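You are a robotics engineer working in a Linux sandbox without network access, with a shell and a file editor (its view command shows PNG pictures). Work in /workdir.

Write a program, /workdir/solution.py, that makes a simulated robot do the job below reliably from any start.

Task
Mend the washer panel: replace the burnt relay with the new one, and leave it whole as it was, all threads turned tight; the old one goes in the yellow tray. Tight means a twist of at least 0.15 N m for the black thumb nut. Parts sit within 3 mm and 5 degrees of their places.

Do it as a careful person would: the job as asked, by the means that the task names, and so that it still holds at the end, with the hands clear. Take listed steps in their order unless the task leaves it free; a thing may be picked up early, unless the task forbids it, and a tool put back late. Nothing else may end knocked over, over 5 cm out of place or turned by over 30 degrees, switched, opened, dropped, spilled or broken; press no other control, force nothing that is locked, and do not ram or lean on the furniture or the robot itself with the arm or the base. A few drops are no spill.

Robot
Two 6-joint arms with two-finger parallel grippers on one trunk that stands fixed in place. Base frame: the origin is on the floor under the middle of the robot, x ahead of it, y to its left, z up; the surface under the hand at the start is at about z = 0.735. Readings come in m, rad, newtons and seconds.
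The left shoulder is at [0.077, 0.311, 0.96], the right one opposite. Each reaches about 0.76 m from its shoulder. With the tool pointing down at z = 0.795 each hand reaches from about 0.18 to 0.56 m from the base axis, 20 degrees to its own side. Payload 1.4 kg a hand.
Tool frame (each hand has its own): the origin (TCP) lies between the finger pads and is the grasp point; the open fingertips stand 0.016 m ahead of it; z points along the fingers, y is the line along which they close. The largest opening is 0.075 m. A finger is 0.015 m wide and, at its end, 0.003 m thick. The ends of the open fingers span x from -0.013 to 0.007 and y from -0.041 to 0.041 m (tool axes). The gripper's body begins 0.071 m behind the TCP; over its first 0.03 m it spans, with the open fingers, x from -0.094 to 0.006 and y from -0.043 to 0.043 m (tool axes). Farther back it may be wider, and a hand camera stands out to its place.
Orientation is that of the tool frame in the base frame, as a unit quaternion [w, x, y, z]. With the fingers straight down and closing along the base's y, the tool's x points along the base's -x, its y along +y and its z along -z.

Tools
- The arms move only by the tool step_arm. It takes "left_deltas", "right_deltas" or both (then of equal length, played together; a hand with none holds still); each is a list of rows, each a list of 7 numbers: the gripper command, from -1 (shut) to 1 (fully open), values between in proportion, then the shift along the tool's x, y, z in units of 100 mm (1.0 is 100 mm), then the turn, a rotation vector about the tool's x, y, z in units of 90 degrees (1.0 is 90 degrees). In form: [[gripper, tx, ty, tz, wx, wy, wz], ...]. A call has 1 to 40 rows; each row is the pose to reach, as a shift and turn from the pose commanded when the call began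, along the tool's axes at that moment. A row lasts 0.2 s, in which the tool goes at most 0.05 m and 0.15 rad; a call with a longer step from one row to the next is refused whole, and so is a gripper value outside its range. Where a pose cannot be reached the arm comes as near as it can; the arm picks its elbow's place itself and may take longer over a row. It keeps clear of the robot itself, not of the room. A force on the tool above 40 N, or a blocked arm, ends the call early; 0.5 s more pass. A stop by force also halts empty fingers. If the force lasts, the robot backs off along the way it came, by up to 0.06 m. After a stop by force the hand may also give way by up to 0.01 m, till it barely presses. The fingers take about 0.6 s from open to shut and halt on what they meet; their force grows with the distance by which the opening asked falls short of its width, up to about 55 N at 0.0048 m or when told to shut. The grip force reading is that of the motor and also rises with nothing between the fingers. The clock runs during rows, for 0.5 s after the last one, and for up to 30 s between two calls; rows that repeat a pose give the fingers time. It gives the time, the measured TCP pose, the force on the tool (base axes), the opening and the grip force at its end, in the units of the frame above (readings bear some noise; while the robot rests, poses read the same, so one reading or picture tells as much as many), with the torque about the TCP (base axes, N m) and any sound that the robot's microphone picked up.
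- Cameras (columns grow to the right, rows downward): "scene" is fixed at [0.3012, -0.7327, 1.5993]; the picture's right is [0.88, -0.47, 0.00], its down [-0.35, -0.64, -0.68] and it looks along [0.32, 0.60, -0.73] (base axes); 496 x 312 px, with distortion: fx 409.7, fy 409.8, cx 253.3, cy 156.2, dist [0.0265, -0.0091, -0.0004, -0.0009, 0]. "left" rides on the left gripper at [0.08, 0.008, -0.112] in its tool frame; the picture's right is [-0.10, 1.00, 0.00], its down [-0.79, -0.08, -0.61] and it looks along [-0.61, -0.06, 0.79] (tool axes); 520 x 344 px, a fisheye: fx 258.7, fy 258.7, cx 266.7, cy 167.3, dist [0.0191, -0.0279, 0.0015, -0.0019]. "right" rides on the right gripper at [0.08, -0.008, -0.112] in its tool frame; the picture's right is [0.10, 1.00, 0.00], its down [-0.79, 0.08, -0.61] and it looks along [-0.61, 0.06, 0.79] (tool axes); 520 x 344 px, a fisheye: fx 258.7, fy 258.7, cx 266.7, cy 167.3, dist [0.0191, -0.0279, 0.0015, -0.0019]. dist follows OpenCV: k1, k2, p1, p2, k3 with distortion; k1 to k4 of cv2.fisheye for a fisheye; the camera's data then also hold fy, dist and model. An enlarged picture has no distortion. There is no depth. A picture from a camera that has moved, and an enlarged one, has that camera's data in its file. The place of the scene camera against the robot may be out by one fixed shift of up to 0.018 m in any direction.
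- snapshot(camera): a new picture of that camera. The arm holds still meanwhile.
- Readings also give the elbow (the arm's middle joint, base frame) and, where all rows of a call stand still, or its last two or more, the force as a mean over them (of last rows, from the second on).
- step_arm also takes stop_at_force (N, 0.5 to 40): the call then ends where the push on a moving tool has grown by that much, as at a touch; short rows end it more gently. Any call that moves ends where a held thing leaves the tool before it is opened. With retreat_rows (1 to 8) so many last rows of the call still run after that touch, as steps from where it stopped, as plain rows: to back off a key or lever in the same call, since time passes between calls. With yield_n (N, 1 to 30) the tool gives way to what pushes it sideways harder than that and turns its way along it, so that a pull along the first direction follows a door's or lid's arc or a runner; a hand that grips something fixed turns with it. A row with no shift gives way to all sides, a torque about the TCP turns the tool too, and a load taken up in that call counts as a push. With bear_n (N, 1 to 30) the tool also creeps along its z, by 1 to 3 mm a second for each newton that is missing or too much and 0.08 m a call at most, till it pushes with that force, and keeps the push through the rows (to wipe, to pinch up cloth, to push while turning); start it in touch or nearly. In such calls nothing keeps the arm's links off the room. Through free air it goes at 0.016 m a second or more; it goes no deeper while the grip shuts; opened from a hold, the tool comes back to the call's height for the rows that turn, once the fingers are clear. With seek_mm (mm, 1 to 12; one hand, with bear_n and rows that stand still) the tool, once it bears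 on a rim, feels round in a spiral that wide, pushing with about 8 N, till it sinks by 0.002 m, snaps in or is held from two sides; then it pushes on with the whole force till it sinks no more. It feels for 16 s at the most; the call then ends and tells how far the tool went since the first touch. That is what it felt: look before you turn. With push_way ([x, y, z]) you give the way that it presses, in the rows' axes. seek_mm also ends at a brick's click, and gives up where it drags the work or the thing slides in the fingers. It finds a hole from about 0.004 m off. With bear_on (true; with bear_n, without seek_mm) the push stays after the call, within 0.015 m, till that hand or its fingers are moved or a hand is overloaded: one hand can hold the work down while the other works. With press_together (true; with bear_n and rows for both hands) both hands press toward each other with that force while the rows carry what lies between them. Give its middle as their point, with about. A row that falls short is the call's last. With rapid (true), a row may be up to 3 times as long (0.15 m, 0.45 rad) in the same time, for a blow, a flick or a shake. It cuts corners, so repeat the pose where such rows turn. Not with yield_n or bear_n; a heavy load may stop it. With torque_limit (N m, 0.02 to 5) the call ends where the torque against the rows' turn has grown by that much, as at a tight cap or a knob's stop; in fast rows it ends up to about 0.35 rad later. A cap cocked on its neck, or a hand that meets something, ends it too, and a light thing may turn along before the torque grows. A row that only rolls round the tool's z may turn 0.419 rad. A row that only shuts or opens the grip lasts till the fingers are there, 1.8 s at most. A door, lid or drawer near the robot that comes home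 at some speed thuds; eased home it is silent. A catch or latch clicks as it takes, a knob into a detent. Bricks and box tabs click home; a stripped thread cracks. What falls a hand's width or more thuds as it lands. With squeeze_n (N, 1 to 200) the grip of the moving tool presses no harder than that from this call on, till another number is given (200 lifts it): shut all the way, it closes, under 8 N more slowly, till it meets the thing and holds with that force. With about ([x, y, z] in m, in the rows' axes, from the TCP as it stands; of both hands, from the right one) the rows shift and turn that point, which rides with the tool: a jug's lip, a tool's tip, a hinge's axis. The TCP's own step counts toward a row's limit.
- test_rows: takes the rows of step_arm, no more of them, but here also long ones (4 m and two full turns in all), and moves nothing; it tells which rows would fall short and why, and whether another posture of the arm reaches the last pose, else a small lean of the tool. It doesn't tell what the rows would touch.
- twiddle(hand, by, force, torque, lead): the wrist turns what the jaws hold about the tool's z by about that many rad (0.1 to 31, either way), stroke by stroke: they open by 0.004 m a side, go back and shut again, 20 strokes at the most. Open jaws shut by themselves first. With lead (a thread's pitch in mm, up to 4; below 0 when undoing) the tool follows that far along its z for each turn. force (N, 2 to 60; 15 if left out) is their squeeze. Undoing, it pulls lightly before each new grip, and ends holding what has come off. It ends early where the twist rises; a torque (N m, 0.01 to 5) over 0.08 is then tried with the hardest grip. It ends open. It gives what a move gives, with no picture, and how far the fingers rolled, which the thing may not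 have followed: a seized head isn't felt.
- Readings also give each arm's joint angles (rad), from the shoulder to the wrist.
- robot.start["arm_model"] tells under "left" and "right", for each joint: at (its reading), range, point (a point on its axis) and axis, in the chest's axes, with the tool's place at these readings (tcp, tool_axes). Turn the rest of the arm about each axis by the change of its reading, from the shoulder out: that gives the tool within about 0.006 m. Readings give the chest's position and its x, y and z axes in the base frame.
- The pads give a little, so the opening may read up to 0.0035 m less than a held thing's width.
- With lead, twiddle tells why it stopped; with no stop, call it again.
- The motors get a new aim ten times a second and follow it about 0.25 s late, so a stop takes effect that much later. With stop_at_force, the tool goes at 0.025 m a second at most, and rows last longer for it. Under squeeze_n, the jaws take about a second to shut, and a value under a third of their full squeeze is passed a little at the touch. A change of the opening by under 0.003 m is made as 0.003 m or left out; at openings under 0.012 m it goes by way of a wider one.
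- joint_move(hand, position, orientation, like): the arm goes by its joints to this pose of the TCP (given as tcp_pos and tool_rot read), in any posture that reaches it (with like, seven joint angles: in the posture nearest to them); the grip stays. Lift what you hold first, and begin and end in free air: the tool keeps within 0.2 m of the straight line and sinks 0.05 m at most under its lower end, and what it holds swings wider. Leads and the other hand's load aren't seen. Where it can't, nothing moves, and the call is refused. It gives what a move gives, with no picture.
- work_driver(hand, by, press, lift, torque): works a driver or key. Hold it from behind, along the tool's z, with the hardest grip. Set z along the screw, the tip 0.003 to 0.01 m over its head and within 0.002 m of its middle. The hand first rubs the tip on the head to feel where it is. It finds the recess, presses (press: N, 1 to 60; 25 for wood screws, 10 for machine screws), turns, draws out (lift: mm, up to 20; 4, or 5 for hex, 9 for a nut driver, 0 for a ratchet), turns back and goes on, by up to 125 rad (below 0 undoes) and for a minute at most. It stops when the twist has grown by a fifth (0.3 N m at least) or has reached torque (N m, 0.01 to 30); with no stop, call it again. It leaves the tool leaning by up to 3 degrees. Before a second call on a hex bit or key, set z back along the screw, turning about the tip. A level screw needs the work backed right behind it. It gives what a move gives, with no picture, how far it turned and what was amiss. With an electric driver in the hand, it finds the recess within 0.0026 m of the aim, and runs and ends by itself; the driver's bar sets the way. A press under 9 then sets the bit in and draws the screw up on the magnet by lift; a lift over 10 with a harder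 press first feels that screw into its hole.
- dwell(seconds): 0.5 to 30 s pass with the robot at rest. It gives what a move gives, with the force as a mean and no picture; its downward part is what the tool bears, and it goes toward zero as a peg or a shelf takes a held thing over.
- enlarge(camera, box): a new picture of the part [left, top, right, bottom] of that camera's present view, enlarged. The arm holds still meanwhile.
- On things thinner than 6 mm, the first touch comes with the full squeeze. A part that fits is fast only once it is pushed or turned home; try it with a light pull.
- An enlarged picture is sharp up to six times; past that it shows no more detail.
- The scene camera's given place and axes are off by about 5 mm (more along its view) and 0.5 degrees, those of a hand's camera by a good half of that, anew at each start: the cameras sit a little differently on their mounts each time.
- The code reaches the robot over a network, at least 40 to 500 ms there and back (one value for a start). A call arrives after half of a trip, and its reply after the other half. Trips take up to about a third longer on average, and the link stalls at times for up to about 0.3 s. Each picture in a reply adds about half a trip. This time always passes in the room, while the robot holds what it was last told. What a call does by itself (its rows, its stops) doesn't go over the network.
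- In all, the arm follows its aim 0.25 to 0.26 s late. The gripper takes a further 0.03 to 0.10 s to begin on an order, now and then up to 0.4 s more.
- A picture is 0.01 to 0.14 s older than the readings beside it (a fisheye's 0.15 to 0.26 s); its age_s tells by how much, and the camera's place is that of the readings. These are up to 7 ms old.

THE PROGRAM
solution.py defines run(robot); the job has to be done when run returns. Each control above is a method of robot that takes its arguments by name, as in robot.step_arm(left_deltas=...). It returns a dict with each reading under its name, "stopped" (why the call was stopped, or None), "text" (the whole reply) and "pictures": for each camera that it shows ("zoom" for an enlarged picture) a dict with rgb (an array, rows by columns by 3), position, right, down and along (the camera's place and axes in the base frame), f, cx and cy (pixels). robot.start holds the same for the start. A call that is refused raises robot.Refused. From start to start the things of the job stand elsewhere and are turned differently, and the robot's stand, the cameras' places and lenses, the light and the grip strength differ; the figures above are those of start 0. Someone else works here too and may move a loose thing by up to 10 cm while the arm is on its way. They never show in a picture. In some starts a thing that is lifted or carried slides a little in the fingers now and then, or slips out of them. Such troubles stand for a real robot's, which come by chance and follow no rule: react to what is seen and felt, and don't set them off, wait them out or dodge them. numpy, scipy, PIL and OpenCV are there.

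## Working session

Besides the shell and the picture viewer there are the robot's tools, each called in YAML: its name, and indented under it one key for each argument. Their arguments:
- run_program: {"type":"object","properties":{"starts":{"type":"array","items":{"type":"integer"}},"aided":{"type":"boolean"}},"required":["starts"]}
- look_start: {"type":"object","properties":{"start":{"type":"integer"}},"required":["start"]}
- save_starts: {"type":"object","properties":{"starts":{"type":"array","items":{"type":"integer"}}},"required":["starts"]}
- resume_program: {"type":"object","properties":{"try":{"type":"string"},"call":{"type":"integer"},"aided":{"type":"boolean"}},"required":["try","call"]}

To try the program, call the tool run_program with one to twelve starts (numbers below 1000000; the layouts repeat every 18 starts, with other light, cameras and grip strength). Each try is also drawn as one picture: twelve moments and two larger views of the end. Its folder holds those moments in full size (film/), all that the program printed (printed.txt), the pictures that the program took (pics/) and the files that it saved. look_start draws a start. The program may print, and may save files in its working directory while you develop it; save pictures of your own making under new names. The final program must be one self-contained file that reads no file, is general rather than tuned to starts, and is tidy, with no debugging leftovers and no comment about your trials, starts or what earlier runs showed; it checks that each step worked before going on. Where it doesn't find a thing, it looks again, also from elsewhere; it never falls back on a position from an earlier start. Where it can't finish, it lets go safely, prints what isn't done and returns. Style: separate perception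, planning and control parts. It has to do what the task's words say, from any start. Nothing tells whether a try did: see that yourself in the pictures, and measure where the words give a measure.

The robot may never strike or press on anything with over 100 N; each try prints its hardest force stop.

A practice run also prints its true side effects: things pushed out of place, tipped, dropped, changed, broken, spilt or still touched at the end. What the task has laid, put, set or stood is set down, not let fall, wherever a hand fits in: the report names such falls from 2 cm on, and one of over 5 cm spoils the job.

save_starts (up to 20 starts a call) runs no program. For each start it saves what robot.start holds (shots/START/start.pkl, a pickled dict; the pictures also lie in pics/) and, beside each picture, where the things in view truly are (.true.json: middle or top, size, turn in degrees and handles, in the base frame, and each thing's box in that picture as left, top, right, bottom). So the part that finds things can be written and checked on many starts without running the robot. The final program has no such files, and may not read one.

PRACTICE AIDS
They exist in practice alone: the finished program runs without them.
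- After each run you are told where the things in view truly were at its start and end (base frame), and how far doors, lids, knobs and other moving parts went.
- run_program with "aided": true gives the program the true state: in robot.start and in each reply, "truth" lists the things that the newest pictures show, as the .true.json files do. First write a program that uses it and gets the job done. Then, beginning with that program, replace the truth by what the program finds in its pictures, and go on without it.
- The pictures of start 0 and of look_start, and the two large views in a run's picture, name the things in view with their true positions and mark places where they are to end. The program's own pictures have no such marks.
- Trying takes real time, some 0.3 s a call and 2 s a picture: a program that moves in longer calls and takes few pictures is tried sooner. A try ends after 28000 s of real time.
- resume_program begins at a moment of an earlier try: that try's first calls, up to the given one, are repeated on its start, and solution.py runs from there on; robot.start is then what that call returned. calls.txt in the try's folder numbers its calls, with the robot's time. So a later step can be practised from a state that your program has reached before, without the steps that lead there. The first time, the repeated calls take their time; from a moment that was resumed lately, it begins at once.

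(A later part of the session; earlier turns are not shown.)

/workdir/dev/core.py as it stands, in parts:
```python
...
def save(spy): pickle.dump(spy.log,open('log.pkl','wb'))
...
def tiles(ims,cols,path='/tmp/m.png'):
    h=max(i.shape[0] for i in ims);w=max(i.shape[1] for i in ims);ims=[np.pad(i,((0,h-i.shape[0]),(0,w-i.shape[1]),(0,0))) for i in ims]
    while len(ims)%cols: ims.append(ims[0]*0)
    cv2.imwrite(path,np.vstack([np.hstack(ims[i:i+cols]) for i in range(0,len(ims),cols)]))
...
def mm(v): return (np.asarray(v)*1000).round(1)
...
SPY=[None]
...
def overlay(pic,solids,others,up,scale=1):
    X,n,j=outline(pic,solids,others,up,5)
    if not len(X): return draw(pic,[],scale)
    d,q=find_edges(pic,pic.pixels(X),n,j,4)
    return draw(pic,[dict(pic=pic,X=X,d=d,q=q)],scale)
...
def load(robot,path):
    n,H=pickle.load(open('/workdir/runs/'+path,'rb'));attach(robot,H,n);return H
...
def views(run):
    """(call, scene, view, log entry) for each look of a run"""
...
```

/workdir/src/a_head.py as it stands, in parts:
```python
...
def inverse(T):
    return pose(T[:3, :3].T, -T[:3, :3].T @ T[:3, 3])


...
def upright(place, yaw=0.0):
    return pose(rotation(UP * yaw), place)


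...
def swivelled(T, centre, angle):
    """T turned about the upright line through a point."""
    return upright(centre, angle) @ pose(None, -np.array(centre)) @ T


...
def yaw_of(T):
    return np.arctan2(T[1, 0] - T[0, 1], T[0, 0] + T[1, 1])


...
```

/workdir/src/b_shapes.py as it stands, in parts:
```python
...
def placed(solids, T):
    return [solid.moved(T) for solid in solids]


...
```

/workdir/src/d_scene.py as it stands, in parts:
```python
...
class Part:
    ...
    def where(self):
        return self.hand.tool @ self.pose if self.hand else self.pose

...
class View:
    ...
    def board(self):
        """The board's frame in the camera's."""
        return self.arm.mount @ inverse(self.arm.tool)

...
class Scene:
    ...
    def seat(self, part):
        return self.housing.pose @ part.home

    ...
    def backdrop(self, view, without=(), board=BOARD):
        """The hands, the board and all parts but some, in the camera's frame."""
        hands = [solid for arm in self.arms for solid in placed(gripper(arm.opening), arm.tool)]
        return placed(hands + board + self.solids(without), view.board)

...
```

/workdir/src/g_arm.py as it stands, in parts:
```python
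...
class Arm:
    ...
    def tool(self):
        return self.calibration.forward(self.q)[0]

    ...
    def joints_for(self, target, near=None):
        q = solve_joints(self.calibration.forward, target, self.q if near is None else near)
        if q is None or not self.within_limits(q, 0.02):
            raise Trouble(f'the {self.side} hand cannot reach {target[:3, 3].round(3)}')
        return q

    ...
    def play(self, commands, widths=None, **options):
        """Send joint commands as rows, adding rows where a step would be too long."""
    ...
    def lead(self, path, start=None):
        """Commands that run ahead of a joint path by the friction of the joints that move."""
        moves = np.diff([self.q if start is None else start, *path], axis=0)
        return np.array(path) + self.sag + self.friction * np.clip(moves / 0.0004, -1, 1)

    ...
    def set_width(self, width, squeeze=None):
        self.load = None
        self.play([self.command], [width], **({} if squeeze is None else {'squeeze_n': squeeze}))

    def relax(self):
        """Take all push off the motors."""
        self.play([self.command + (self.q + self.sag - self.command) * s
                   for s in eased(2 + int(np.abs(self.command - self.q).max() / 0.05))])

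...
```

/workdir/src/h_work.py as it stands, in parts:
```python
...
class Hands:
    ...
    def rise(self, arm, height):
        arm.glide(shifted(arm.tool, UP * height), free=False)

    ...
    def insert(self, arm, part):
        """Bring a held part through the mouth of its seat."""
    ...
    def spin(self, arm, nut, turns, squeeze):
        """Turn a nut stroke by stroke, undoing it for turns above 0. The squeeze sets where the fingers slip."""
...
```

```bash
cd /workdir; cat runs/029_start9/printed.txt | cut -c1-200 | head -120
```

```text
  [511] look r n=199 s=0.97 [ 0.9 -0.1  0.9  1.2 -3.  -1.2]
     spot tray False  true ([0.0, -255.0, 9.0], 0.0, 0)
  [516] look r n=204 s=1.00 [ 0.3  0.1  0.9  2.5 -2.5  0.1]
     spot tray True (array([  -0.3, -255.7,    9.6]), 0) true ([0.0, -255.0, 9.0], 0.0, 0)
  [520] look r n=200 s=0.96 [ 0.  -1.3  0.8 -1.6 -2.9  1.6]
     spot burnt relay True (array([-126. ,   25.4,   -0.1]), 0) true ([-125.0, 25.0, -0.0], 0.0, 0)
 [523] close burnt relay True o 0.015 [-125.7   25.4   -0.1] ([-125.0, 25.0, 0.0], 0.0, 0)
  [525] look r n=24 s=1.00 LOST
     spot tray False  true ([0.0, -255.0, 9.0], 0.0, 0)
  [530] look r n=199 s=0.97 [ 0.   0.7  0.6  2.4 -1.1  1.4]
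     spot tray True (array([  -0.5, -255.8,    9.8]), 0) true ([0.0, -255.0, 9.0], 0.0, 0)
  [533] look r n=174 s=0.97 [0.2 1.  0.  1.1 0.5 1. ]
     spot tray True (array([  -0.5, -256. ,    9.5]), 0) true ([0.0, -255.0, 9.0], 0.0, 0)
 [539] let_go burnt relay  o 0.031 [  -2.5 -256.3   13.5] ([-1.0, -255.0, 12.0], -88.0, 0)
  [540] look r n=138 s=0.95 [-0.2  0.6 -0.4  1.5  0.9  0.4]
     spot burnt relay True (array([  -2.1, -255.9,   14. ]), -89) true ([-1.0, -255.0, 12.0], -88.0, 0)
True
== checkpoint scrap call 541 t=1184.8
###### 11 do the left nut up
  [544] look l n=120 s=0.98 [-0.6  0.7 -0.5  1.7  0.3  1.3]
     spot left nut True (array([-136. ,  141.8,    0. ]), 0) true ([-135.0, 142.0, 0.0], -148.0, 0)
     trim False 4 [ 1.4 -1.   1. ] -> [-0.2 -0.1  0.7] [ 3.  1. -1.]
 [551] close left nut True o 0.024 [-135.9  142.     0. ] ([-135.0, 142.0, 0.0], -148.0, 0)
  [554] look l n=646 s=0.84 [ 0.2  1.3 -0.1  0.8  0.9  4. ]
     refit left nut n=138 s=0.99 [ -0.7   0.4   1.5  -3.7 -15.3   0.1] at [ -1.3 123.5  70.9]
  [557] look l n=673 s=0.85 [ 0.2 -0.3  0.2  0.9 -0.2 -1.5]
     refit left nut n=136 s=0.99 [-0.1  0.1  0.2 -0.8 -6.  -0.1] at [  0.8 122.4  61.9]
     trim False 4 [ 1.4 -0.9 -0. ] -> [-0.6  0.5 -0.5] [ 7. 16.  0.]
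     trim True 3 [-0.6  0.5 -0.5] -> [ 0.4 -0.2 -0.4] [ 4. 12.  0.]
      [565] l F [-2.   1.2  2.6] lag [ 1. 28. -5.  3.  0. -1.] o 0.024 ([-0.4, 122.6, 55.4], ([1.0, 122.0, 55.0], -148.0, 1))
      [566] l F [ 1.9 -1.5  3.5] lag [ -0.  27.   8. -12.  -9.  -1.] o 0.024 ([0.7, 122.9, 51.7], ([1.0, 122.0, 51.0], -148.0, 0))
 [566] lower left nut True o 0.024 [  0.7 122.9  51.7] ([1.0, 122.0, 51.0], -148.0, 0)
  [568] look l n=724 s=0.86 [-0.3 -0.4  0.   1.   0.6 -1.6]
     refit left nut n=129 s=0.91 [ -0.2   0.2   0.3  -2.  -10.1  -0.1] at [  0.1 122.7  52.1]
 [571] let_go left nut  o 0.04 [  0.4 122.4  51. ] ([1.0, 122.0, 51.0], -148.0, 0)
  [574] look l n=583 s=0.91 [-0.1 -1.9  0.  -3.7 -2.6 -5.3]
 [591] spin left nut  o 0.0422 [  0.5 122.5  51. ] ([1.0, 122.0, 45.0], -159.0, 0)
      [592] l F [ 2.1 -1.8  0.7] lag [  3.   2.  -2.  -6.  -4. -15.] o 0.0422
      [593] l F [0.6 0.4 0.8] lag [ 3.  2. -3. -1. -3. -9.] o 0.0238
      [594] l F [ 8.1 -4.7  0.5] lag [  1. -15.   5. -11. -14. -34.] o 0.0238
      [595] l F [ 6.8 -5.6 -0.4] lag [ -4. -17.   8. -14. -14. -36.] o 0.0238
      [596] l F [ 6.5 -4.2  0.1] lag [ -3. -17.  10. -15. -13. -37.] o 0.0238
      [597] l F [ 6.6 -4.2 -0.3] lag [ -3. -18.  11. -17. -12. -43.] o 0.0238
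      [598] l F [ 6.9 -4.7  0.2] lag [ -3. -20.  14. -19. -10. -40.] o 0.0238
      [599] l F [ 7.8 -4.6 -0.3] lag [ -3. -19.  13. -18. -12. -46.] o 0.0238
      [600] l F [ 7.8 -6.   0.7] lag [ -2. -19.  12. -16. -10. -43.] o 0.0238
      [601] l F [ 8.1 -5.2 -0.7] lag [ -4. -19.  11. -16. -11. -49.] o 0.0238
      [602] l F [ 3.5 -1.8  0.2] lag [-1.  1. -4.  1. -1.  1.] o 0.0238
      [603] l F [ 2.  -0.8  0.7] lag [-0.  1. -5.  1. -1.  1.] o 0.0418
 [603] tighten left nut True o 0.0418 [  0.5 122.5  51. ] ([1.0, 122.0, 45.0], -164.0, 0)
  [606] look l n=740 s=0.91 [ 0.2  0.   0.1 -5.5 -6.8  0.1]
     offset left nut [-0.2  0.1  1.   3.7 -6.9  0. ] s=0.49 ([1.0, 122.0, 45.0], -164.0, 0)
###### result True
== checkpoint 12 call 606 t=1377.7
###### 12 do the right nut up
  [609] look r n=72 s=0.97 LOST
     spot right nut True (array([-133.2, -173.6,    0.4]), 0) true ([-132.0, -173.0, 0.0], -173.0, 0)
     trim True 2 [3.  0.8 1.4] -> [ 0.   0.1 -0.3] [ 5. -0. -0.]
 [614] close right nut True o 0.0236 [-133.2 -173.6    0.4] ([-132.0, -172.0, 0.0], -174.0, 0)
  [617] look r n=498 s=0.87 [ 0.4 -0.3  0.3 -1.  -4.9 -1.3]
     refit right nut n=131 s=0.96 [ -0.7  -0.2   0.5   1.8 -10.7   0. ] at [  -0.7 -120.6   71.2]
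  [620] look r n=536 s=0.85 [-0.4  0.6  0.3 -0.   0.4  1.8]
     refit housing n=78 s=0.45 [0. 0. 0. 0. 0. 0.] at [-0.2  0.8  0. ]
     refit right nut n=119 s=0.89 [-0.1 -0.   0.1  0.3 -2.9  0.1] at [  -0.5 -119.9   62.8]
     trim False 4 [ 1.6 -0.6 -0.8] -> [-0.8 -0.7 -1.5] [ 0. 13. -4.]
     trim True 2 [-0.8 -0.7 -1.5] -> [-0.1  0.2 -0.4] [-2.  4. -2.]
      [627] r F [-3.8 -1.6  1.3] lag [-0. 25. -2. -3.  1. -1.] o 0.0236 ([-1.6, -121.8, 55.1], ([0.0, -122.0, 54.0], -174.0, 2))
      [628] r F [8.3 2.6 1. ] lag [  1. -24.  24. -31.   8.   9.] o 0.0236 ([-0.6, -121.4, 52.9], ([0.0, -122.0, 51.0], -175.0, 0))
 [628] lower right nut True o 0.0236 [  -0.6 -121.4   52.9] ([0.0, -122.0, 51.0], -175.0, 0)
  [630] look r n=562 s=0.87 [-0.7 -0.3 -0.7 -0.4  2.2 -0.9]
     refit housing n=61 s=0.45 [0. 0. 0. 0. 0. 0.] at [-0.2  0.8  0. ]
     refit right nut n=108 s=0.84 [ -0.3  -0.2   0.5   1.3 -13.2   0. ] at [  -1.6 -121.9   52.7]
 [633] let_go right nut  o 0.0396 [  -0.6 -121.2   51. ] ([0.0, -122.0, 51.0], -175.0, 0)
  [636] look r n=624 s=0.94 [ 0.3 -0.8  0.4  0.  -3.4 -2.6]
 [653] spin right nut  o 0.0416 [  -0.7 -121.3   51. ] ([0.0, -122.0, 45.0], 175.0, 0)
      [654] r F [-3.6 -1.6 -0.1] lag [-0.  0. -1. -7.  4. 14.] o 0.0416
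      [655] r F [-0.2 -0.5  0.2] lag [-1.  0. -1. -7.  4. 11.] o 0.0232
      [656] r F [ 5.4  2.2 -0.2] lag [  0. -27.  20. -26.  11.  38.] o 0.0232
      [657] r F [ 7.4  0.9 -1.4] lag [  5. -28.  22. -29.  13.  43.] o 0.0232
      [658] r F [ 6.9  1.8 -1.1] lag [  6. -29.  24. -32.  12.  49.] o 0.0232
      [659] r F [-1.6 -1.5 -0.3] lag [-0. -2. -2. -2.  1. -2.] o 0.0232
      [660] r F [-3.3 -1.5 -0.4] lag [ 0. -2. -1. -3.  0. -2.] o 0.0422
 [660] tighten right nut True o 0.0422 [  -0.7 -121.3   51. ] ([0.0, -122.0, 45.0], 174.0, 0)
  [663] look r n=632 s=0.95 [ 0.   0.3 -0.2  0.4 -1.3  3.2]
     offset right nut [-0.1 -0.3  0.9 13.1  1.3  0. ] s=0.45 ([0.0, -122.0, 45.0], 174.0, 0)
###### result True
== checkpoint 13 call 663 t=1560.2
###### 13 push the knob on
  [665] look r n=353 s=0.97 [-0.8  1.3  0.6  0.6 -2.   5.3]
     spot knob True (array([-62.7, -35.1,   9.2]), 0) true ([-62.0, -35.0, 9.0], -1.0, 0)
 [668] close knob True o 0.0308 [-62.7 -35.1   9.2] ([-62.0, -35.0, 9.0], -1.0, 0)
  [671] look r n=619 s=0.98 [ 0.2 -0.9 -0.3  0.9 -0.6 -1.3]
     refit knob n=87 s=0.27 [0. 0. 0. 0. 0. 0.] at [ -3.1 -65.9  66. ]
  [674] look r n=633 s=1.00 [-0.3  0.4 -0.2 -0.3 -0.4  1.1]
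     refit knob n=139 s=0.44 [0. 0. 0. 0. 0. 0.] at [  0.4 -64.4  60.1]
     trim False 4 [ 0.4 -0.3  0. ] -> [-0.4 -0.5 -0.2] [ 5. -1. -4.]
     trim True 1 [-0.3 -0.5  0. ] -> [0.2 0.2 0.2] [ 8. -3. -3.]
      [680] r F [-3.9 -2.7  2.8] lag [ 1. 19. -2. -3.  0. -0.] o 0.0308 ([-1.5, -66.3, 52.9], ([0.0, -66.0, 54.0], -1.0, 1))
      [681] r F [3.  1.9 1.7] lag [ -2.  -9.  16. -22.  -7.  10.] o 0.0308 ([-0.1, -65.4, 46.3], ([0.0, -65.0, 47.0], -1.0, 0))
 [681] lower knob True o 0.0308 [ -0.1 -65.4  46.3] ([0.0, -65.0, 47.0], -1.0, 0)
  [683] look r n=597 s=0.99 [-0.1  0.3 -0.  -0.9 -0.1  0.1]
     refit knob n=121 s=0.41 [0. 0. 0. 0. 0. 0.] at [ -0.1 -65.2  46.3]
      [684] r F [-2.4 -1.7  3.9] lag [-1. 30. 17. 24.  2.  0.] o 0.0308 ([-1.0, -65.4, 45.1], ([0.0, -65.0, 47.0], -1.0, 0))
      [685] r F [-3.8 -1.3  6.8] lag [-0. 45. 27. 38.  2.  0.] o 0.0308 ([-1.2, -65.6, 44.4], ([0.0, -65.0, 47.0], -1.0, 0))
      [686] r F [-5.6 -2.   9.3] lag [-0. 61. 37. 50.  2.  0.] o 0.0308 ([-2.0, -66.1, 43.7], ([0.0, -65.0, 46.0], -1.0, 0))
      [687] r F [-1.8 -1.4 13.4] lag [-1. 75. 48. 62.  2.  0.] o 0.0308 ([-2.4, -66.1, 42.8], ([0.0, -65.0, 46.0], -1.0, 0))
      [688] r F [-4.3 -3.  16.2] lag [-1. 91. 58. 73.  4. -1.] o 0.0308 ([-3.4, -66.2, 42.3], ([0.0, -66.0, 46.0], -1.0, 0))
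   [689] step_arm: None {'heard': 'snap'}
      [689] r F [-1.3 -0.3 19. ] lag [ -2. 105.  68.  88.   4.  -1.] o 0.0308 ([-4.2, -66.5, 40.8], ([0.0, -66.0, 45.0], -1.0, 0))
      [690] r F [-2.  -0.8  2.2] lag [ 1.  5.  2.  0. -1.  0.] o 0.0308 ([-1.2, -65.2, 44.5], ([0.0, -66.0, 45.0], -1.0, 0))
 [690] push_home knob True o 0.0308 [ -1.2 -65.2  44.5] ([0.0, -66.0, 45.0], -1.0, 0)
 [693] let_go knob  o 0.0468 [ -0.2 -65.3  45. ] ([0.0, -66.0, 45.0], -1.0, 0)
  [695] look r n=797 s=1.00 [-0.2 -0.6 -0.3  0.5 -1.9 -1.1]
     offset knob [  0.2   0.2  -0.3 -14.2  36.7  -1.2] s=0.35 ([0.0, -66.0, 45.0], -1.0, 0)
###### result True
== checkpoint 14 call 695 t=1611.3
###### 14 draw the hands back
###### result None
== checkpoint 15 call 696 t=1618.4
```

```bash
cd /workdir; cat > solution.py <<'E'
import sys;sys.path.insert(0,'/workdir/dev')
from job import *
def tn(p): 
  for e in SPY[0].log[::-1]:
    if e['r'].get('truth'): return [(t['yaw'],t['tilt']) for t in e['r']['truth'] if t['name']=='black thumb nut' and abs(t['centre'][1]+.015-p.home[1,3])<.01 and t['centre'][0]>.45]
def curve(H,a,p,angles):
    a.relax();a.set_width(0,200);q,T,c=a.q,a.tool,H.scene.seat(p)[:3,3];last=q
    for an in angles:
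        g=a.joints_for(swivelled(T,c,an*DEG));cmd=a.lead([g],last)[0];last=g;a.play([cmd]*2)
        print(an,'hand',round(yaw_of(a.tool@inverse(T))/DEG,1),'lag',mm(cmd-a.q)[5],'tq',a.torque[2],tn(p),a.heard)
        if 'crack' in a.heard: break
def run(robot):
  H=load(robot,'028_start9/ck_k12.pkl');sc=H.scene;a=H.right;p=sc.right_nut;HH[0]=H
  try:
    H.rise(a,.03);H.spin(a,p,-0.3,20);print(tn(p))
    curve(H,a,p,[-10,-20,-30,-36,*range(-40,-72,-2),-66,-64,-62,-60,-58,-56,-54,-52,-50,-46,-42,-38,-30,-40,-50,-55,-60,-65,-70,-75,-80,-85,-90,-95,-100,-110,-120])
  finally: save(SPY[0])
E
```

```text
(no output)
```

resume_program:
  try: "028_start9"
  call: 567
  aided: true

```text
start 9: the program ran to its end; ended at 1374 s after 58 calls; force stops 0; side effects: cp nut1 is still touched; picture: runs/030_start9/film.png
truly, at the start (base frame, m): white fascia middle [0.48, -0.015, 0.768], turned -90.0 degrees; new relay middle [0.43, 0.197, 0.752], turned -21.0 degrees; black thumb nut middle [0.48, 0.107, 0.787], turned -90.0 degrees; black thumb nut middle [0.48, -0.137, 0.787], turned -90.0 degrees; programme knob middle [0.48, -0.081, 0.789], turned -90.0 degrees; scrap top [0.48, -0.27, 0.748], turned -90.0 degrees; yellow tray middle [0.48, -0.27, 0.755], turned -90.0 degrees; control panel housing middle [0.48, -0.015, 0.768], turned -90.0 degrees; panel kit board middle [0.48, -0.015, 0.743], turned -90.0 degrees; blue t-shirt middle [0.526, 0.467, 0.781], its own corners (two of the hem, then the upper outer ends) [[0.569, 0.565, 0.737], [0.55, 0.533, 0.736], [0.486, 0.564, 0.766], [0.5, 0.563, 0.739]], the middle of its top edge [0.505, 0.408, 0.814], 12% lying open; yellow towel middle [0.509, -0.487, 0.759], its own corners [[0.527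, -0.403, 0.738], [0.583, -0.493, 0.74], [0.541, -0.637, 0.748], [0.532, -0.422, 0.775]], 24% lying open
truly, at the end (base frame, m): white fascia middle [0.48, -0.015, 0.768], turned -90.0 degrees; black thumb nut middle [0.345, 0.127, 0.742], turned 122.0 degrees; black thumb nut middle [0.48, -0.137, 0.787], turned 58.0 degrees; programme knob middle [0.418, -0.05, 0.753], turned -91.0 degrees; burnt relay middle [0.355, 0.01, 0.743], turned -90.0 degrees; scrap top [0.48, -0.27, 0.748], turned -90.0 degrees; control panel housing middle [0.48, -0.015, 0.768], turned -90.0 degrees; panel kit board middle [0.48, -0.015, 0.743], turned -90.0 degrees; yellow tray middle [0.48, -0.27, 0.755], turned -90.0 degrees; blue t-shirt middle [0.526, 0.467, 0.781], its own corners (two of the hem, then the upper outer ends) [[0.569, 0.565, 0.737], [0.55, 0.533, 0.736], [0.486, 0.564, 0.766], [0.5, 0.563, 0.739]], the middle of its top edge [0.505, 0.408, 0.814], 12% lying open; control panel leaflet middle [0.764, -0.275, 0.868], turned -87.0 degrees; yellow towel middle [0.509, -0.487, 0.759], its own corners [[0.527, -0.403, 0.738], [0.583, -0.493, 0.74], [0.541, -0.637, 0.748], [0.532, -0.422, 0.775]], 24% lying open
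  [571] look r n=425 s=0.69 [ 2.1 -0.3 -1.7  6.7 10.  -2.7]
     trim True 3 [-2.5  1.8 -2.8] -> [-0.3 -0.6 -0.8] [-8. -2.  5.]
 [576] spin right nut  o 0.0416 [   0.5 -121.3   51. ] ([0.0, -122.0, 45.0], -125.0, 0)
[(145.0, 0)]
-10 hand -9.5 lag 19.3 tq 0.12 [(135.0, 0)] 
-20 hand -19.3 lag 21.8 tq 0.09 [(125.0, 0)] 
-30 hand -29.3 lag 22.6 tq 0.11 [(115.0, 0)] 
-36 hand -35.3 lag 22.7 tq 0.18 [(109.0, 0)] 
-40 hand -39.2 lag 24.5 tq 0.15 [(105.0, 0)] 
-42 hand -41.1 lag 26.3 tq 0.16 [(103.0, 0)] 
-44 hand -43.5 lag 22.1 tq 0.19 [(101.0, 0)] 
-46 hand -45.3 lag 25.7 tq 0.22 [(99.0, 0)] 
-48 hand -47.2 lag 27.3 tq 0.26 [(97.0, 0)] 
-50 hand -48.7 lag 33.7 tq 0.22 [(95.0, 0)] 
-52 hand -50.9 lag 29.3 tq 0.29 [(93.0, 0)] 
-54 hand -52.6 lag 34.7 tq 0.34 [(91.0, 0)] 
-56 hand -54.4 lag 41.0 tq 0.34 [(90.0, 0)] 
-58 hand -56.3 lag 42.4 tq 0.36 [(88.0, 0)] 
-60 hand -58.0 lag 48.6 tq 0.4 [(86.0, 0)] 
-62 hand -59.8 lag 50.9 tq 0.43 [(84.0, 0)] 
-64 hand -61.8 lag 50.2 tq 0.41 [(82.0, 0)] 
-66 hand -63.6 lag 53.3 tq 0.48 [(81.0, 0)] 
-68 hand -65.4 lag 57.6 tq 0.49 [(79.0, 0)] 
-70 hand -67.2 lag 60.7 tq 0.52 [(77.0, 0)] 
-66 hand -67.1 lag -30.8 tq -0.32 [(77.0, 0)] 
-64 hand -65.8 lag -44.3 tq -0.36 [(77.0, 0)] 
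-62 hand -64.0 lag -46.5 tq -0.4 [(78.0, 0)] 
-60 hand -62.4 lag -52.9 tq -0.45 [(79.0, 0)] 
-58 hand -60.2 lag -49.1 tq -0.48 [(81.0, 0)] 
-56 hand -58.0 lag -46.5 tq -0.43 [(83.0, 0)] 
-54 hand -55.9 lag -44.8 tq -0.35 [(85.0, 0)] 
-52 hand -53.7 lag -40.3 tq -0.3 [(87.0, 0)] 
-50 hand -51.5 lag -36.9 tq -0.35 [(90.0, 0)] 
-46 hand -47.6 lag -40.0 tq -0.23 [(94.0, 0)] 
-42 hand -43.2 lag -32.4 tq -0.2 [(98.0, 0)] 
-38 hand -38.8 lag -27.1 tq -0.17 [(102.0, 0)] 
-30 hand -31.0 lag -29.4 tq -0.1 [(110.0, 0)] 
-40 hand -39.2 lag 26.8 tq 0.16 [(102.0, 0)] 
-50 hand -48.5 lag 38.6 tq 0.27 [(93.0, 0)] 
-55 hand -53.4 lag 40.7 tq 0.37 [(88.0, 0)] 
-60 hand -57.9 lag 49.6 tq 0.42 [(84.0, 0)] 
-65 hand -62.6 lag 53.2 tq 0.49 [(79.0, 0)] 
-70 hand -67.1 lag 62.5 tq 0.6 [(75.0, 0)] 
-75 hand -71.7 lag 68.9 tq 0.65 [(71.0, 0)] 
-80 hand -76.4 lag 74.2 tq 0.68 [(67.0, 0)] 
-85 hand -80.7 lag 85.7 tq 0.75 [(63.0, 0)] 
-90 hand -85.4 lag 91.3 tq 0.81 [(60.0, 0)] 
-95 hand -91.2 lag 79.1 tq 0.7 [(59.0, 0)] 
-100 hand -96.8 lag 69.1 tq 0.53 [(59.0, 0)] 
-110 hand -108.4 lag 42.5 tq 0.34 [(59.0, 0)] 
-120 hand -116.0 lag 82.6 tq 0.74 [(58.0, 0)]
```

```bash
cd /workdir; cat > /tmp/v.py <<'E'
import sys;sys.path.insert(0,'/workdir/dev')
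from core import *
run=sys.argv[1];V=views(run);ims=[]
for arg in sys.argv[2:]:
    n,name,*k=arg.split(':');sc,v,e=V[int(n)];p=[p for p in sc.parts if p.name==name][0]
    if p.pose is None: p.pose=upright([0,-.255,.009])
    S=placed(p.solids,v.board@p.where())
    ims.append(overlay(v.pictures[int(k[0]) if k else -1],S,sc.backdrop(v,[p]),v.up))
tiles(ims,min(4,len(ims)))
E
python /tmp/v.py 029_start9 511:tray 516:tray 525:tray 533:tray 665:knob 671:knob 683:knob 695:knob
```

```text
(no output)
```

View /tmp/m.png

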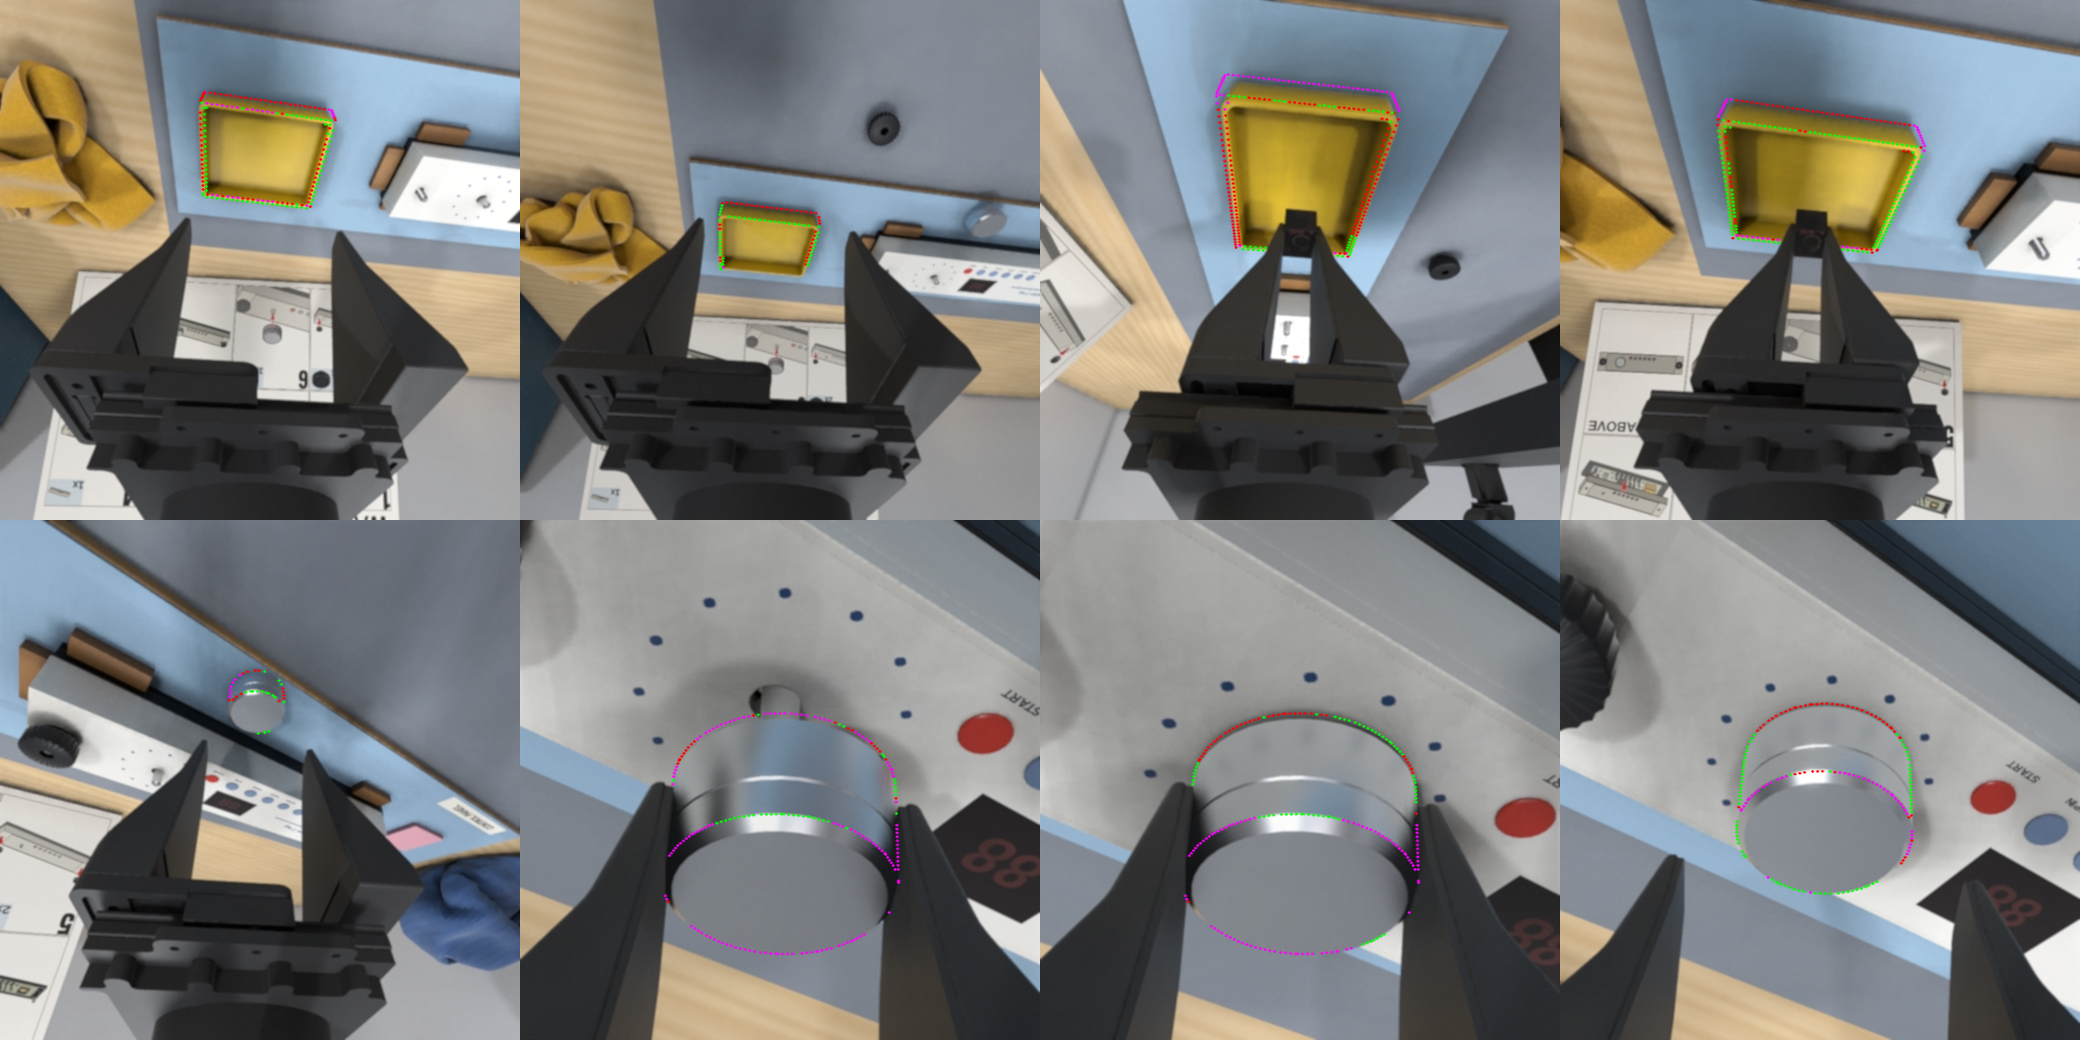

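```bash
cd /workdir; ls; wc -l src/*.py dev/*.py; cat src/a_head.py src/b_shapes.py
```

```text
dev
pics
runs
shots
solution.py
src
start0
tools
   113 src/a_head.py
   117 src/b_shapes.py
   236 src/c_edges.py
   252 src/d_scene.py
   126 src/e_model.py
   140 src/f_plan.py
   201 src/g_arm.py
   370 src/h_work.py
   156 src/i_job.py
    39 dev/ba.py
    39 dev/ba2.py
    33 dev/ba3.py
   167 dev/core.py
    63 dev/ctl.py
   156 dev/fit.py
    26 dev/job.py
    43 dev/kin.py
    21 dev/logs.py
    21 dev/model.py
    32 dev/vis.py
  2351 total
"""Mend the washer panel: take it apart, swap the relay and put it together again.

Places are in the kit board's frame: the origin lies on the bench under the middle of the
panel, x points away from the robot, y to its left and z up. The hand cameras give each
hand's true pose in that frame by matching the edges of a shape model of the kit.
"""
import copy
import itertools

import cv2
import numpy as np
from scipy.ndimage import gaussian_filter1d, maximum_filter
from scipy.spatial import ConvexHull
from scipy.spatial.transform import Rotation

MM = 0.001
DEG = np.pi / 180
UP = np.array([0.0, 0.0, 1.0])


class Trouble(Exception):
    """A step did not work."""


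class Slipped(Trouble):
    """A held thing has left the fingers."""


# ======================================================================================
# Geometry
# ======================================================================================

def rotation(vector):
    return Rotation.from_rotvec(vector).as_matrix()


def turn_of(matrix):
    return Rotation.from_matrix(matrix).as_rotvec()


def pose(matrix=None, place=None):
    T = np.eye(4)
    if matrix is not None:
        T[:3, :3] = matrix
    if place is not None:
        T[:3, 3] = place
    return T


def inverse(T):
    return pose(T[:3, :3].T, -T[:3, :3].T @ T[:3, 3])


def carry(T, points):
    return np.asarray(points) @ T[:3, :3].T + T[:3, 3]


def twist(x):
    return pose(rotation(x[3:]), x[:3])


def upright(place, yaw=0.0):
    return pose(rotation(UP * yaw), place)


def shifted(T, by):
    return pose(T[:3, :3], T[:3, 3] + by)


def at_height(T, z):
    return shifted(T, UP * (z - T[2, 3]))


def nudged(T, x):
    """T moved by x[:3] and turned about its own origin by x[3:], both in the outer axes."""
    return pose(rotation(x[3:]) @ T[:3, :3], T[:3, 3] + x[:3])


def gap(target, T):
    """The nudge that takes T to the target."""
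    return np.r_[target[:3, 3] - T[:3, 3], turn_of(target[:3, :3] @ T[:3, :3].T)]


def swivelled(T, centre, angle):
    """T turned about the upright line through a point."""
    return upright(centre, angle) @ pose(None, -np.array(centre)) @ T


def level(angle):
    return np.array([np.cos(angle), np.sin(angle), 0.0])


def yaw_of(T):
    return np.arctan2(T[1, 0] - T[0, 1], T[0, 0] + T[1, 1])


def tilt_of(T):
    return np.arccos(np.clip(T[2, 2], -1, 1))


def wrap(angle, period=2 * np.pi):
    return (angle + period / 2) % period - period / 2


def skew(v):
    return np.array([[0, -v[2], v[1]], [v[2], 0, -v[0]], [-v[1], v[0], 0]])


def squared(matrix):
    u, _, vt = np.linalg.svd(matrix)
    return u @ vt


# ======================================================================================
# Shapes of the kit and the gripper (mm)
# ======================================================================================

class Solid:
    """A convex lump of one colour. The edges of a dull one are not matched."""

    def __init__(self, corners, colour, dull=False):
        self.points = np.array(corners, float) * MM
        self.colour = np.array(colour, float)
        self.dull = dull
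        hull = ConvexHull(self.points)
        planes, face = np.unique(np.round(hull.equations, 7) + 0.0, axis=0, return_inverse=True)
        self.normals, self.offsets = planes[:, :3], planes[:, 3]
        self.edges = np.array([
            [*np.delete(triangle, k), face[i], face[j]]
            for i, triangle in enumerate(hull.simplices)
            for k, j in enumerate(hull.neighbors[i])
            if i < j and self.normals[face[i]] @ self.normals[face[j]] < 0.9999])
        self.crease = (self.normals[self.edges[:, 2]] * self.normals[self.edges[:, 3]]).sum(1) < 0.8

    def moved(self, T):
        other = copy.copy(self)
        other.points = carry(T, self.points)
        other.normals = self.normals @ T[:3, :3].T
        other.offsets = self.offsets - other.normals @ T[:3, 3]
        return other

    def distance(self, points):
        """A lower bound of each point's distance; below zero inside."""
        return (points @ self.normals.T + self.offsets).max(-1)

    def frame(self):
        """Points along the edges."""
        a, b = self.points[self.edges[:, 0]], self.points[self.edges[:, 1]]
        return np.vstack([a + (b - a) * s for s in np.linspace(0, 1, 9)])


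def placed(solids, T):
    return [solid.moved(T) for solid in solids]


def box(xs, ys, zs, colour, **more):
    return Solid([(x, y, z) for x in xs for y in ys for z in zs], colour, **more)


def drum(x, y, rings, colour, sides=32, **more):
    angles = np.arange(sides) * 2 * np.pi / sides
    return Solid([(x + r * np.cos(a), y + r * np.sin(a), z) for r, z in rings for a in angles], colour, **more)


MAT = (125, 132, 150)
BLACK = (35, 35, 38)
BROWN = (150, 108, 72)
STEEL = (190, 193, 198)
YELLOW = (225, 190, 40)
BUTTONS = (40, 25, 10, -5, -20, -35)
STUD_Y, SHAFT_Y, SOCKET_Y = 122, -66, 82

BOARD = [box((-80, 80), (-335, 335), (0, 8), (130, 95, 60), dull=True),
         box((-79, 79), (-334, 334), (8, 9), (140, 175, 215)),
         box((-25, 25), (200, 260), (9, 15), (235, 175, 200)),
         box((-76, -60), (175, 285), (9, 9.2), (225, 225, 220)),
         *[box((-20, 20), (136 * s, 150 * s), (9, 17), BROWN) for s in (-1, 1)],
         *[box((30 * r, 42 * r), (90 * s, 130 * s), (9, 17), BROWN) for r in (-1, 1) for s in (-1, 1)]]
HOUSING = [box((-28.8, 28.8), (-135, 135), (9, 11), BLACK),
           *[box((26.3 * s, 28.8 * s), (-135, 135), (9, 21), BLACK) for s in (-1, 1)],
           *[box((-28.8, 28.8), (132.5 * s, 135 * s), (9, 21), BLACK) for s in (-1, 1)],
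           box((-22.6, 22.6), (-115.1, 115.1), (15.4, 17), (15, 135, 75)),
           box((-20.55, 20.55), (-113, 113), (17, 17.1), (200, 198, 192)),
           box((-10.9, 10.9), (SOCKET_Y - 13.4, SOCKET_Y + 13.4), (17, 24.4), (190, 182, 132)),
           box((-2, 17.8), (-21.5, 5.4), (17, 38.7), (52, 50, 50)),
           *[box((-19.5, -10.5), (y - 4.5, y + 4.5), (17, 21.9), BLACK) for y in BUTTONS],
           *[drum(-15, y, [(2.05, 20), (2.05, 39.5)], BLACK, sides=8) for y in BUTTONS],
           *[drum(0, y, [(6.3, 11), (6.3, 40)], BLACK, sides=16) for y in (STUD_Y, -STUD_Y)],
           *[drum(0, y, [(3, 40), (3, 56), (2, 57)], (140, 142, 146), sides=16) for y in (STUD_Y, -STUD_Y, SHAFT_Y)],
           *[drum(x, y, [(3.5, 17), (3.5, top)], BLACK, sides=8, dull=True)
             for x, y, top in ((9, 34, 28), (9, 19, 31), (12, -88, 29))],
           box((-7, 7), (SHAFT_Y - 7, SHAFT_Y + 7), (17, 24), STEEL, dull=True),
           drum(0, SHAFT_Y, [(4.5, 24), (4.5, 40)], STEEL, sides=8, dull=True),
           box((7, 20), (-109, -101), (17, 26), (130, 35, 40), dull=True),
           box((-16, -1), (-109, -101), (17, 26), (30, 70, 170), dull=True)]
FASCIA = [box((-29, 29), (-135, 135), (0, 24), (235, 237, 238)),
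          box((-4, 20), (-25, 9), (24, 24.2), (45, 42, 45)),
          *[drum(-15, y, [(4.5, 24), (4.5, 24.5)], (125, 155, 200)) for y in BUTTONS[:-1]],
          drum(-15, BUTTONS[-1], [(4.5, 24), (4.5, 24.5)], (205, 55, 50))]
HOOD = [box((-13.9, 13.9), (-16.45, 16.45), (0, 23), (240, 165, 35))]
RELAY_PINS = box((-4, 4), (-6, 6), (0, 2), BLACK, dull=True)
NEW_RELAY = [box((-7.8, 7.8), (-10.3, 10.3), (2.2, 17), (95, 56, 56)), RELAY_PINS]
OLD_RELAY = [box((-7.8, 7.8), (-10.3, 10.3), (2.2, 17), (48, 38, 40)), RELAY_PINS]
NUT = [drum(0, 0, [(12.4, 5), (12.4, 13), (10.5, 14)], BLACK), drum(0, 0, [(8, 0), (8, 5)], BLACK)]
KNOB = [drum(0, 0, [(16, 0), (16, 17), (15, 18)], STEEL)]
TRAY = [box((-40, 40), (-50, 50), (0, 4), YELLOW),
        *[box((37 * s, 40 * s), (-50, 50), (0, 22), YELLOW) for s in (-1, 1)],
        *[box((-40, 40), (47 * s, 50 * s), (0, 22), YELLOW) for s in (-1, 1)]]

FULL_OPENING = 0.075
FINGER_TIP = [(6.1, 0, 15.7), (6.1, 2, 15.7), (6.5, 0, 14.7), (6.5, 2.7, 14.7), (-5.5, 0, 16), (-5.5, 2, 16),
              (6, 0.3, -9), (4.7, 7.9, -9), (-29.7, 0.8, -9), (-29.7, 5, -9)]
FINGER_ROOT = [(6, 0.3, -9), (4.7, 7.9, -9), (-29.7, 0.8, -9), (-29.7, 5, -9),
               (6, 3, -52), (6, 30, -52), (-72, 3, -52), (-72, 20, -52)]
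FINGERS = {side: [Solid([(x, side * y, z) for x, y, z in corners], BLACK, dull=dull)
                  for corners, dull in ((FINGER_TIP, False), (FINGER_ROOT, True))] for side in (-1, 1)}
PALM = box((-94, 10), (-75, 75), (-110, -50), BLACK, dull=True)
WRIST = box((-76, 0), (-36, 36), (-260, -110), BLACK, dull=True)
FINGER_BALLS = [(0, 2, 2, 7), (-12, 3, -4, 7), (-2, 4, -14, 9), (-22, 4, -14, 8), (-4, 7, -32, 12), (-26, 6, -32, 12),
                (-46, 6, -34, 11), (-8, 11, -56, 16), (-36, 11, -56, 16), (-64, 10, -56, 16), (-90, 8, -58, 13)]
BODY_BALLS = [*[(x, y, -78, 16) for x in (-6, -44, -84) for y in (-30, 30)], (-88, 0, -96, 16),
              (-44, 0, -100, 31), (-44, 0, -132, 32), (80, 0, -115, 24), (45, 0, -120, 10), (10, 0, -120, 10)]


def gripper(opening):
    """The gripper's solids in the tool's frame."""
    return [PALM, WRIST] + [solid.moved(pose(None, [0, side * opening / 2, 0]))
                            for side, solids in FINGERS.items() for solid in solids]
```

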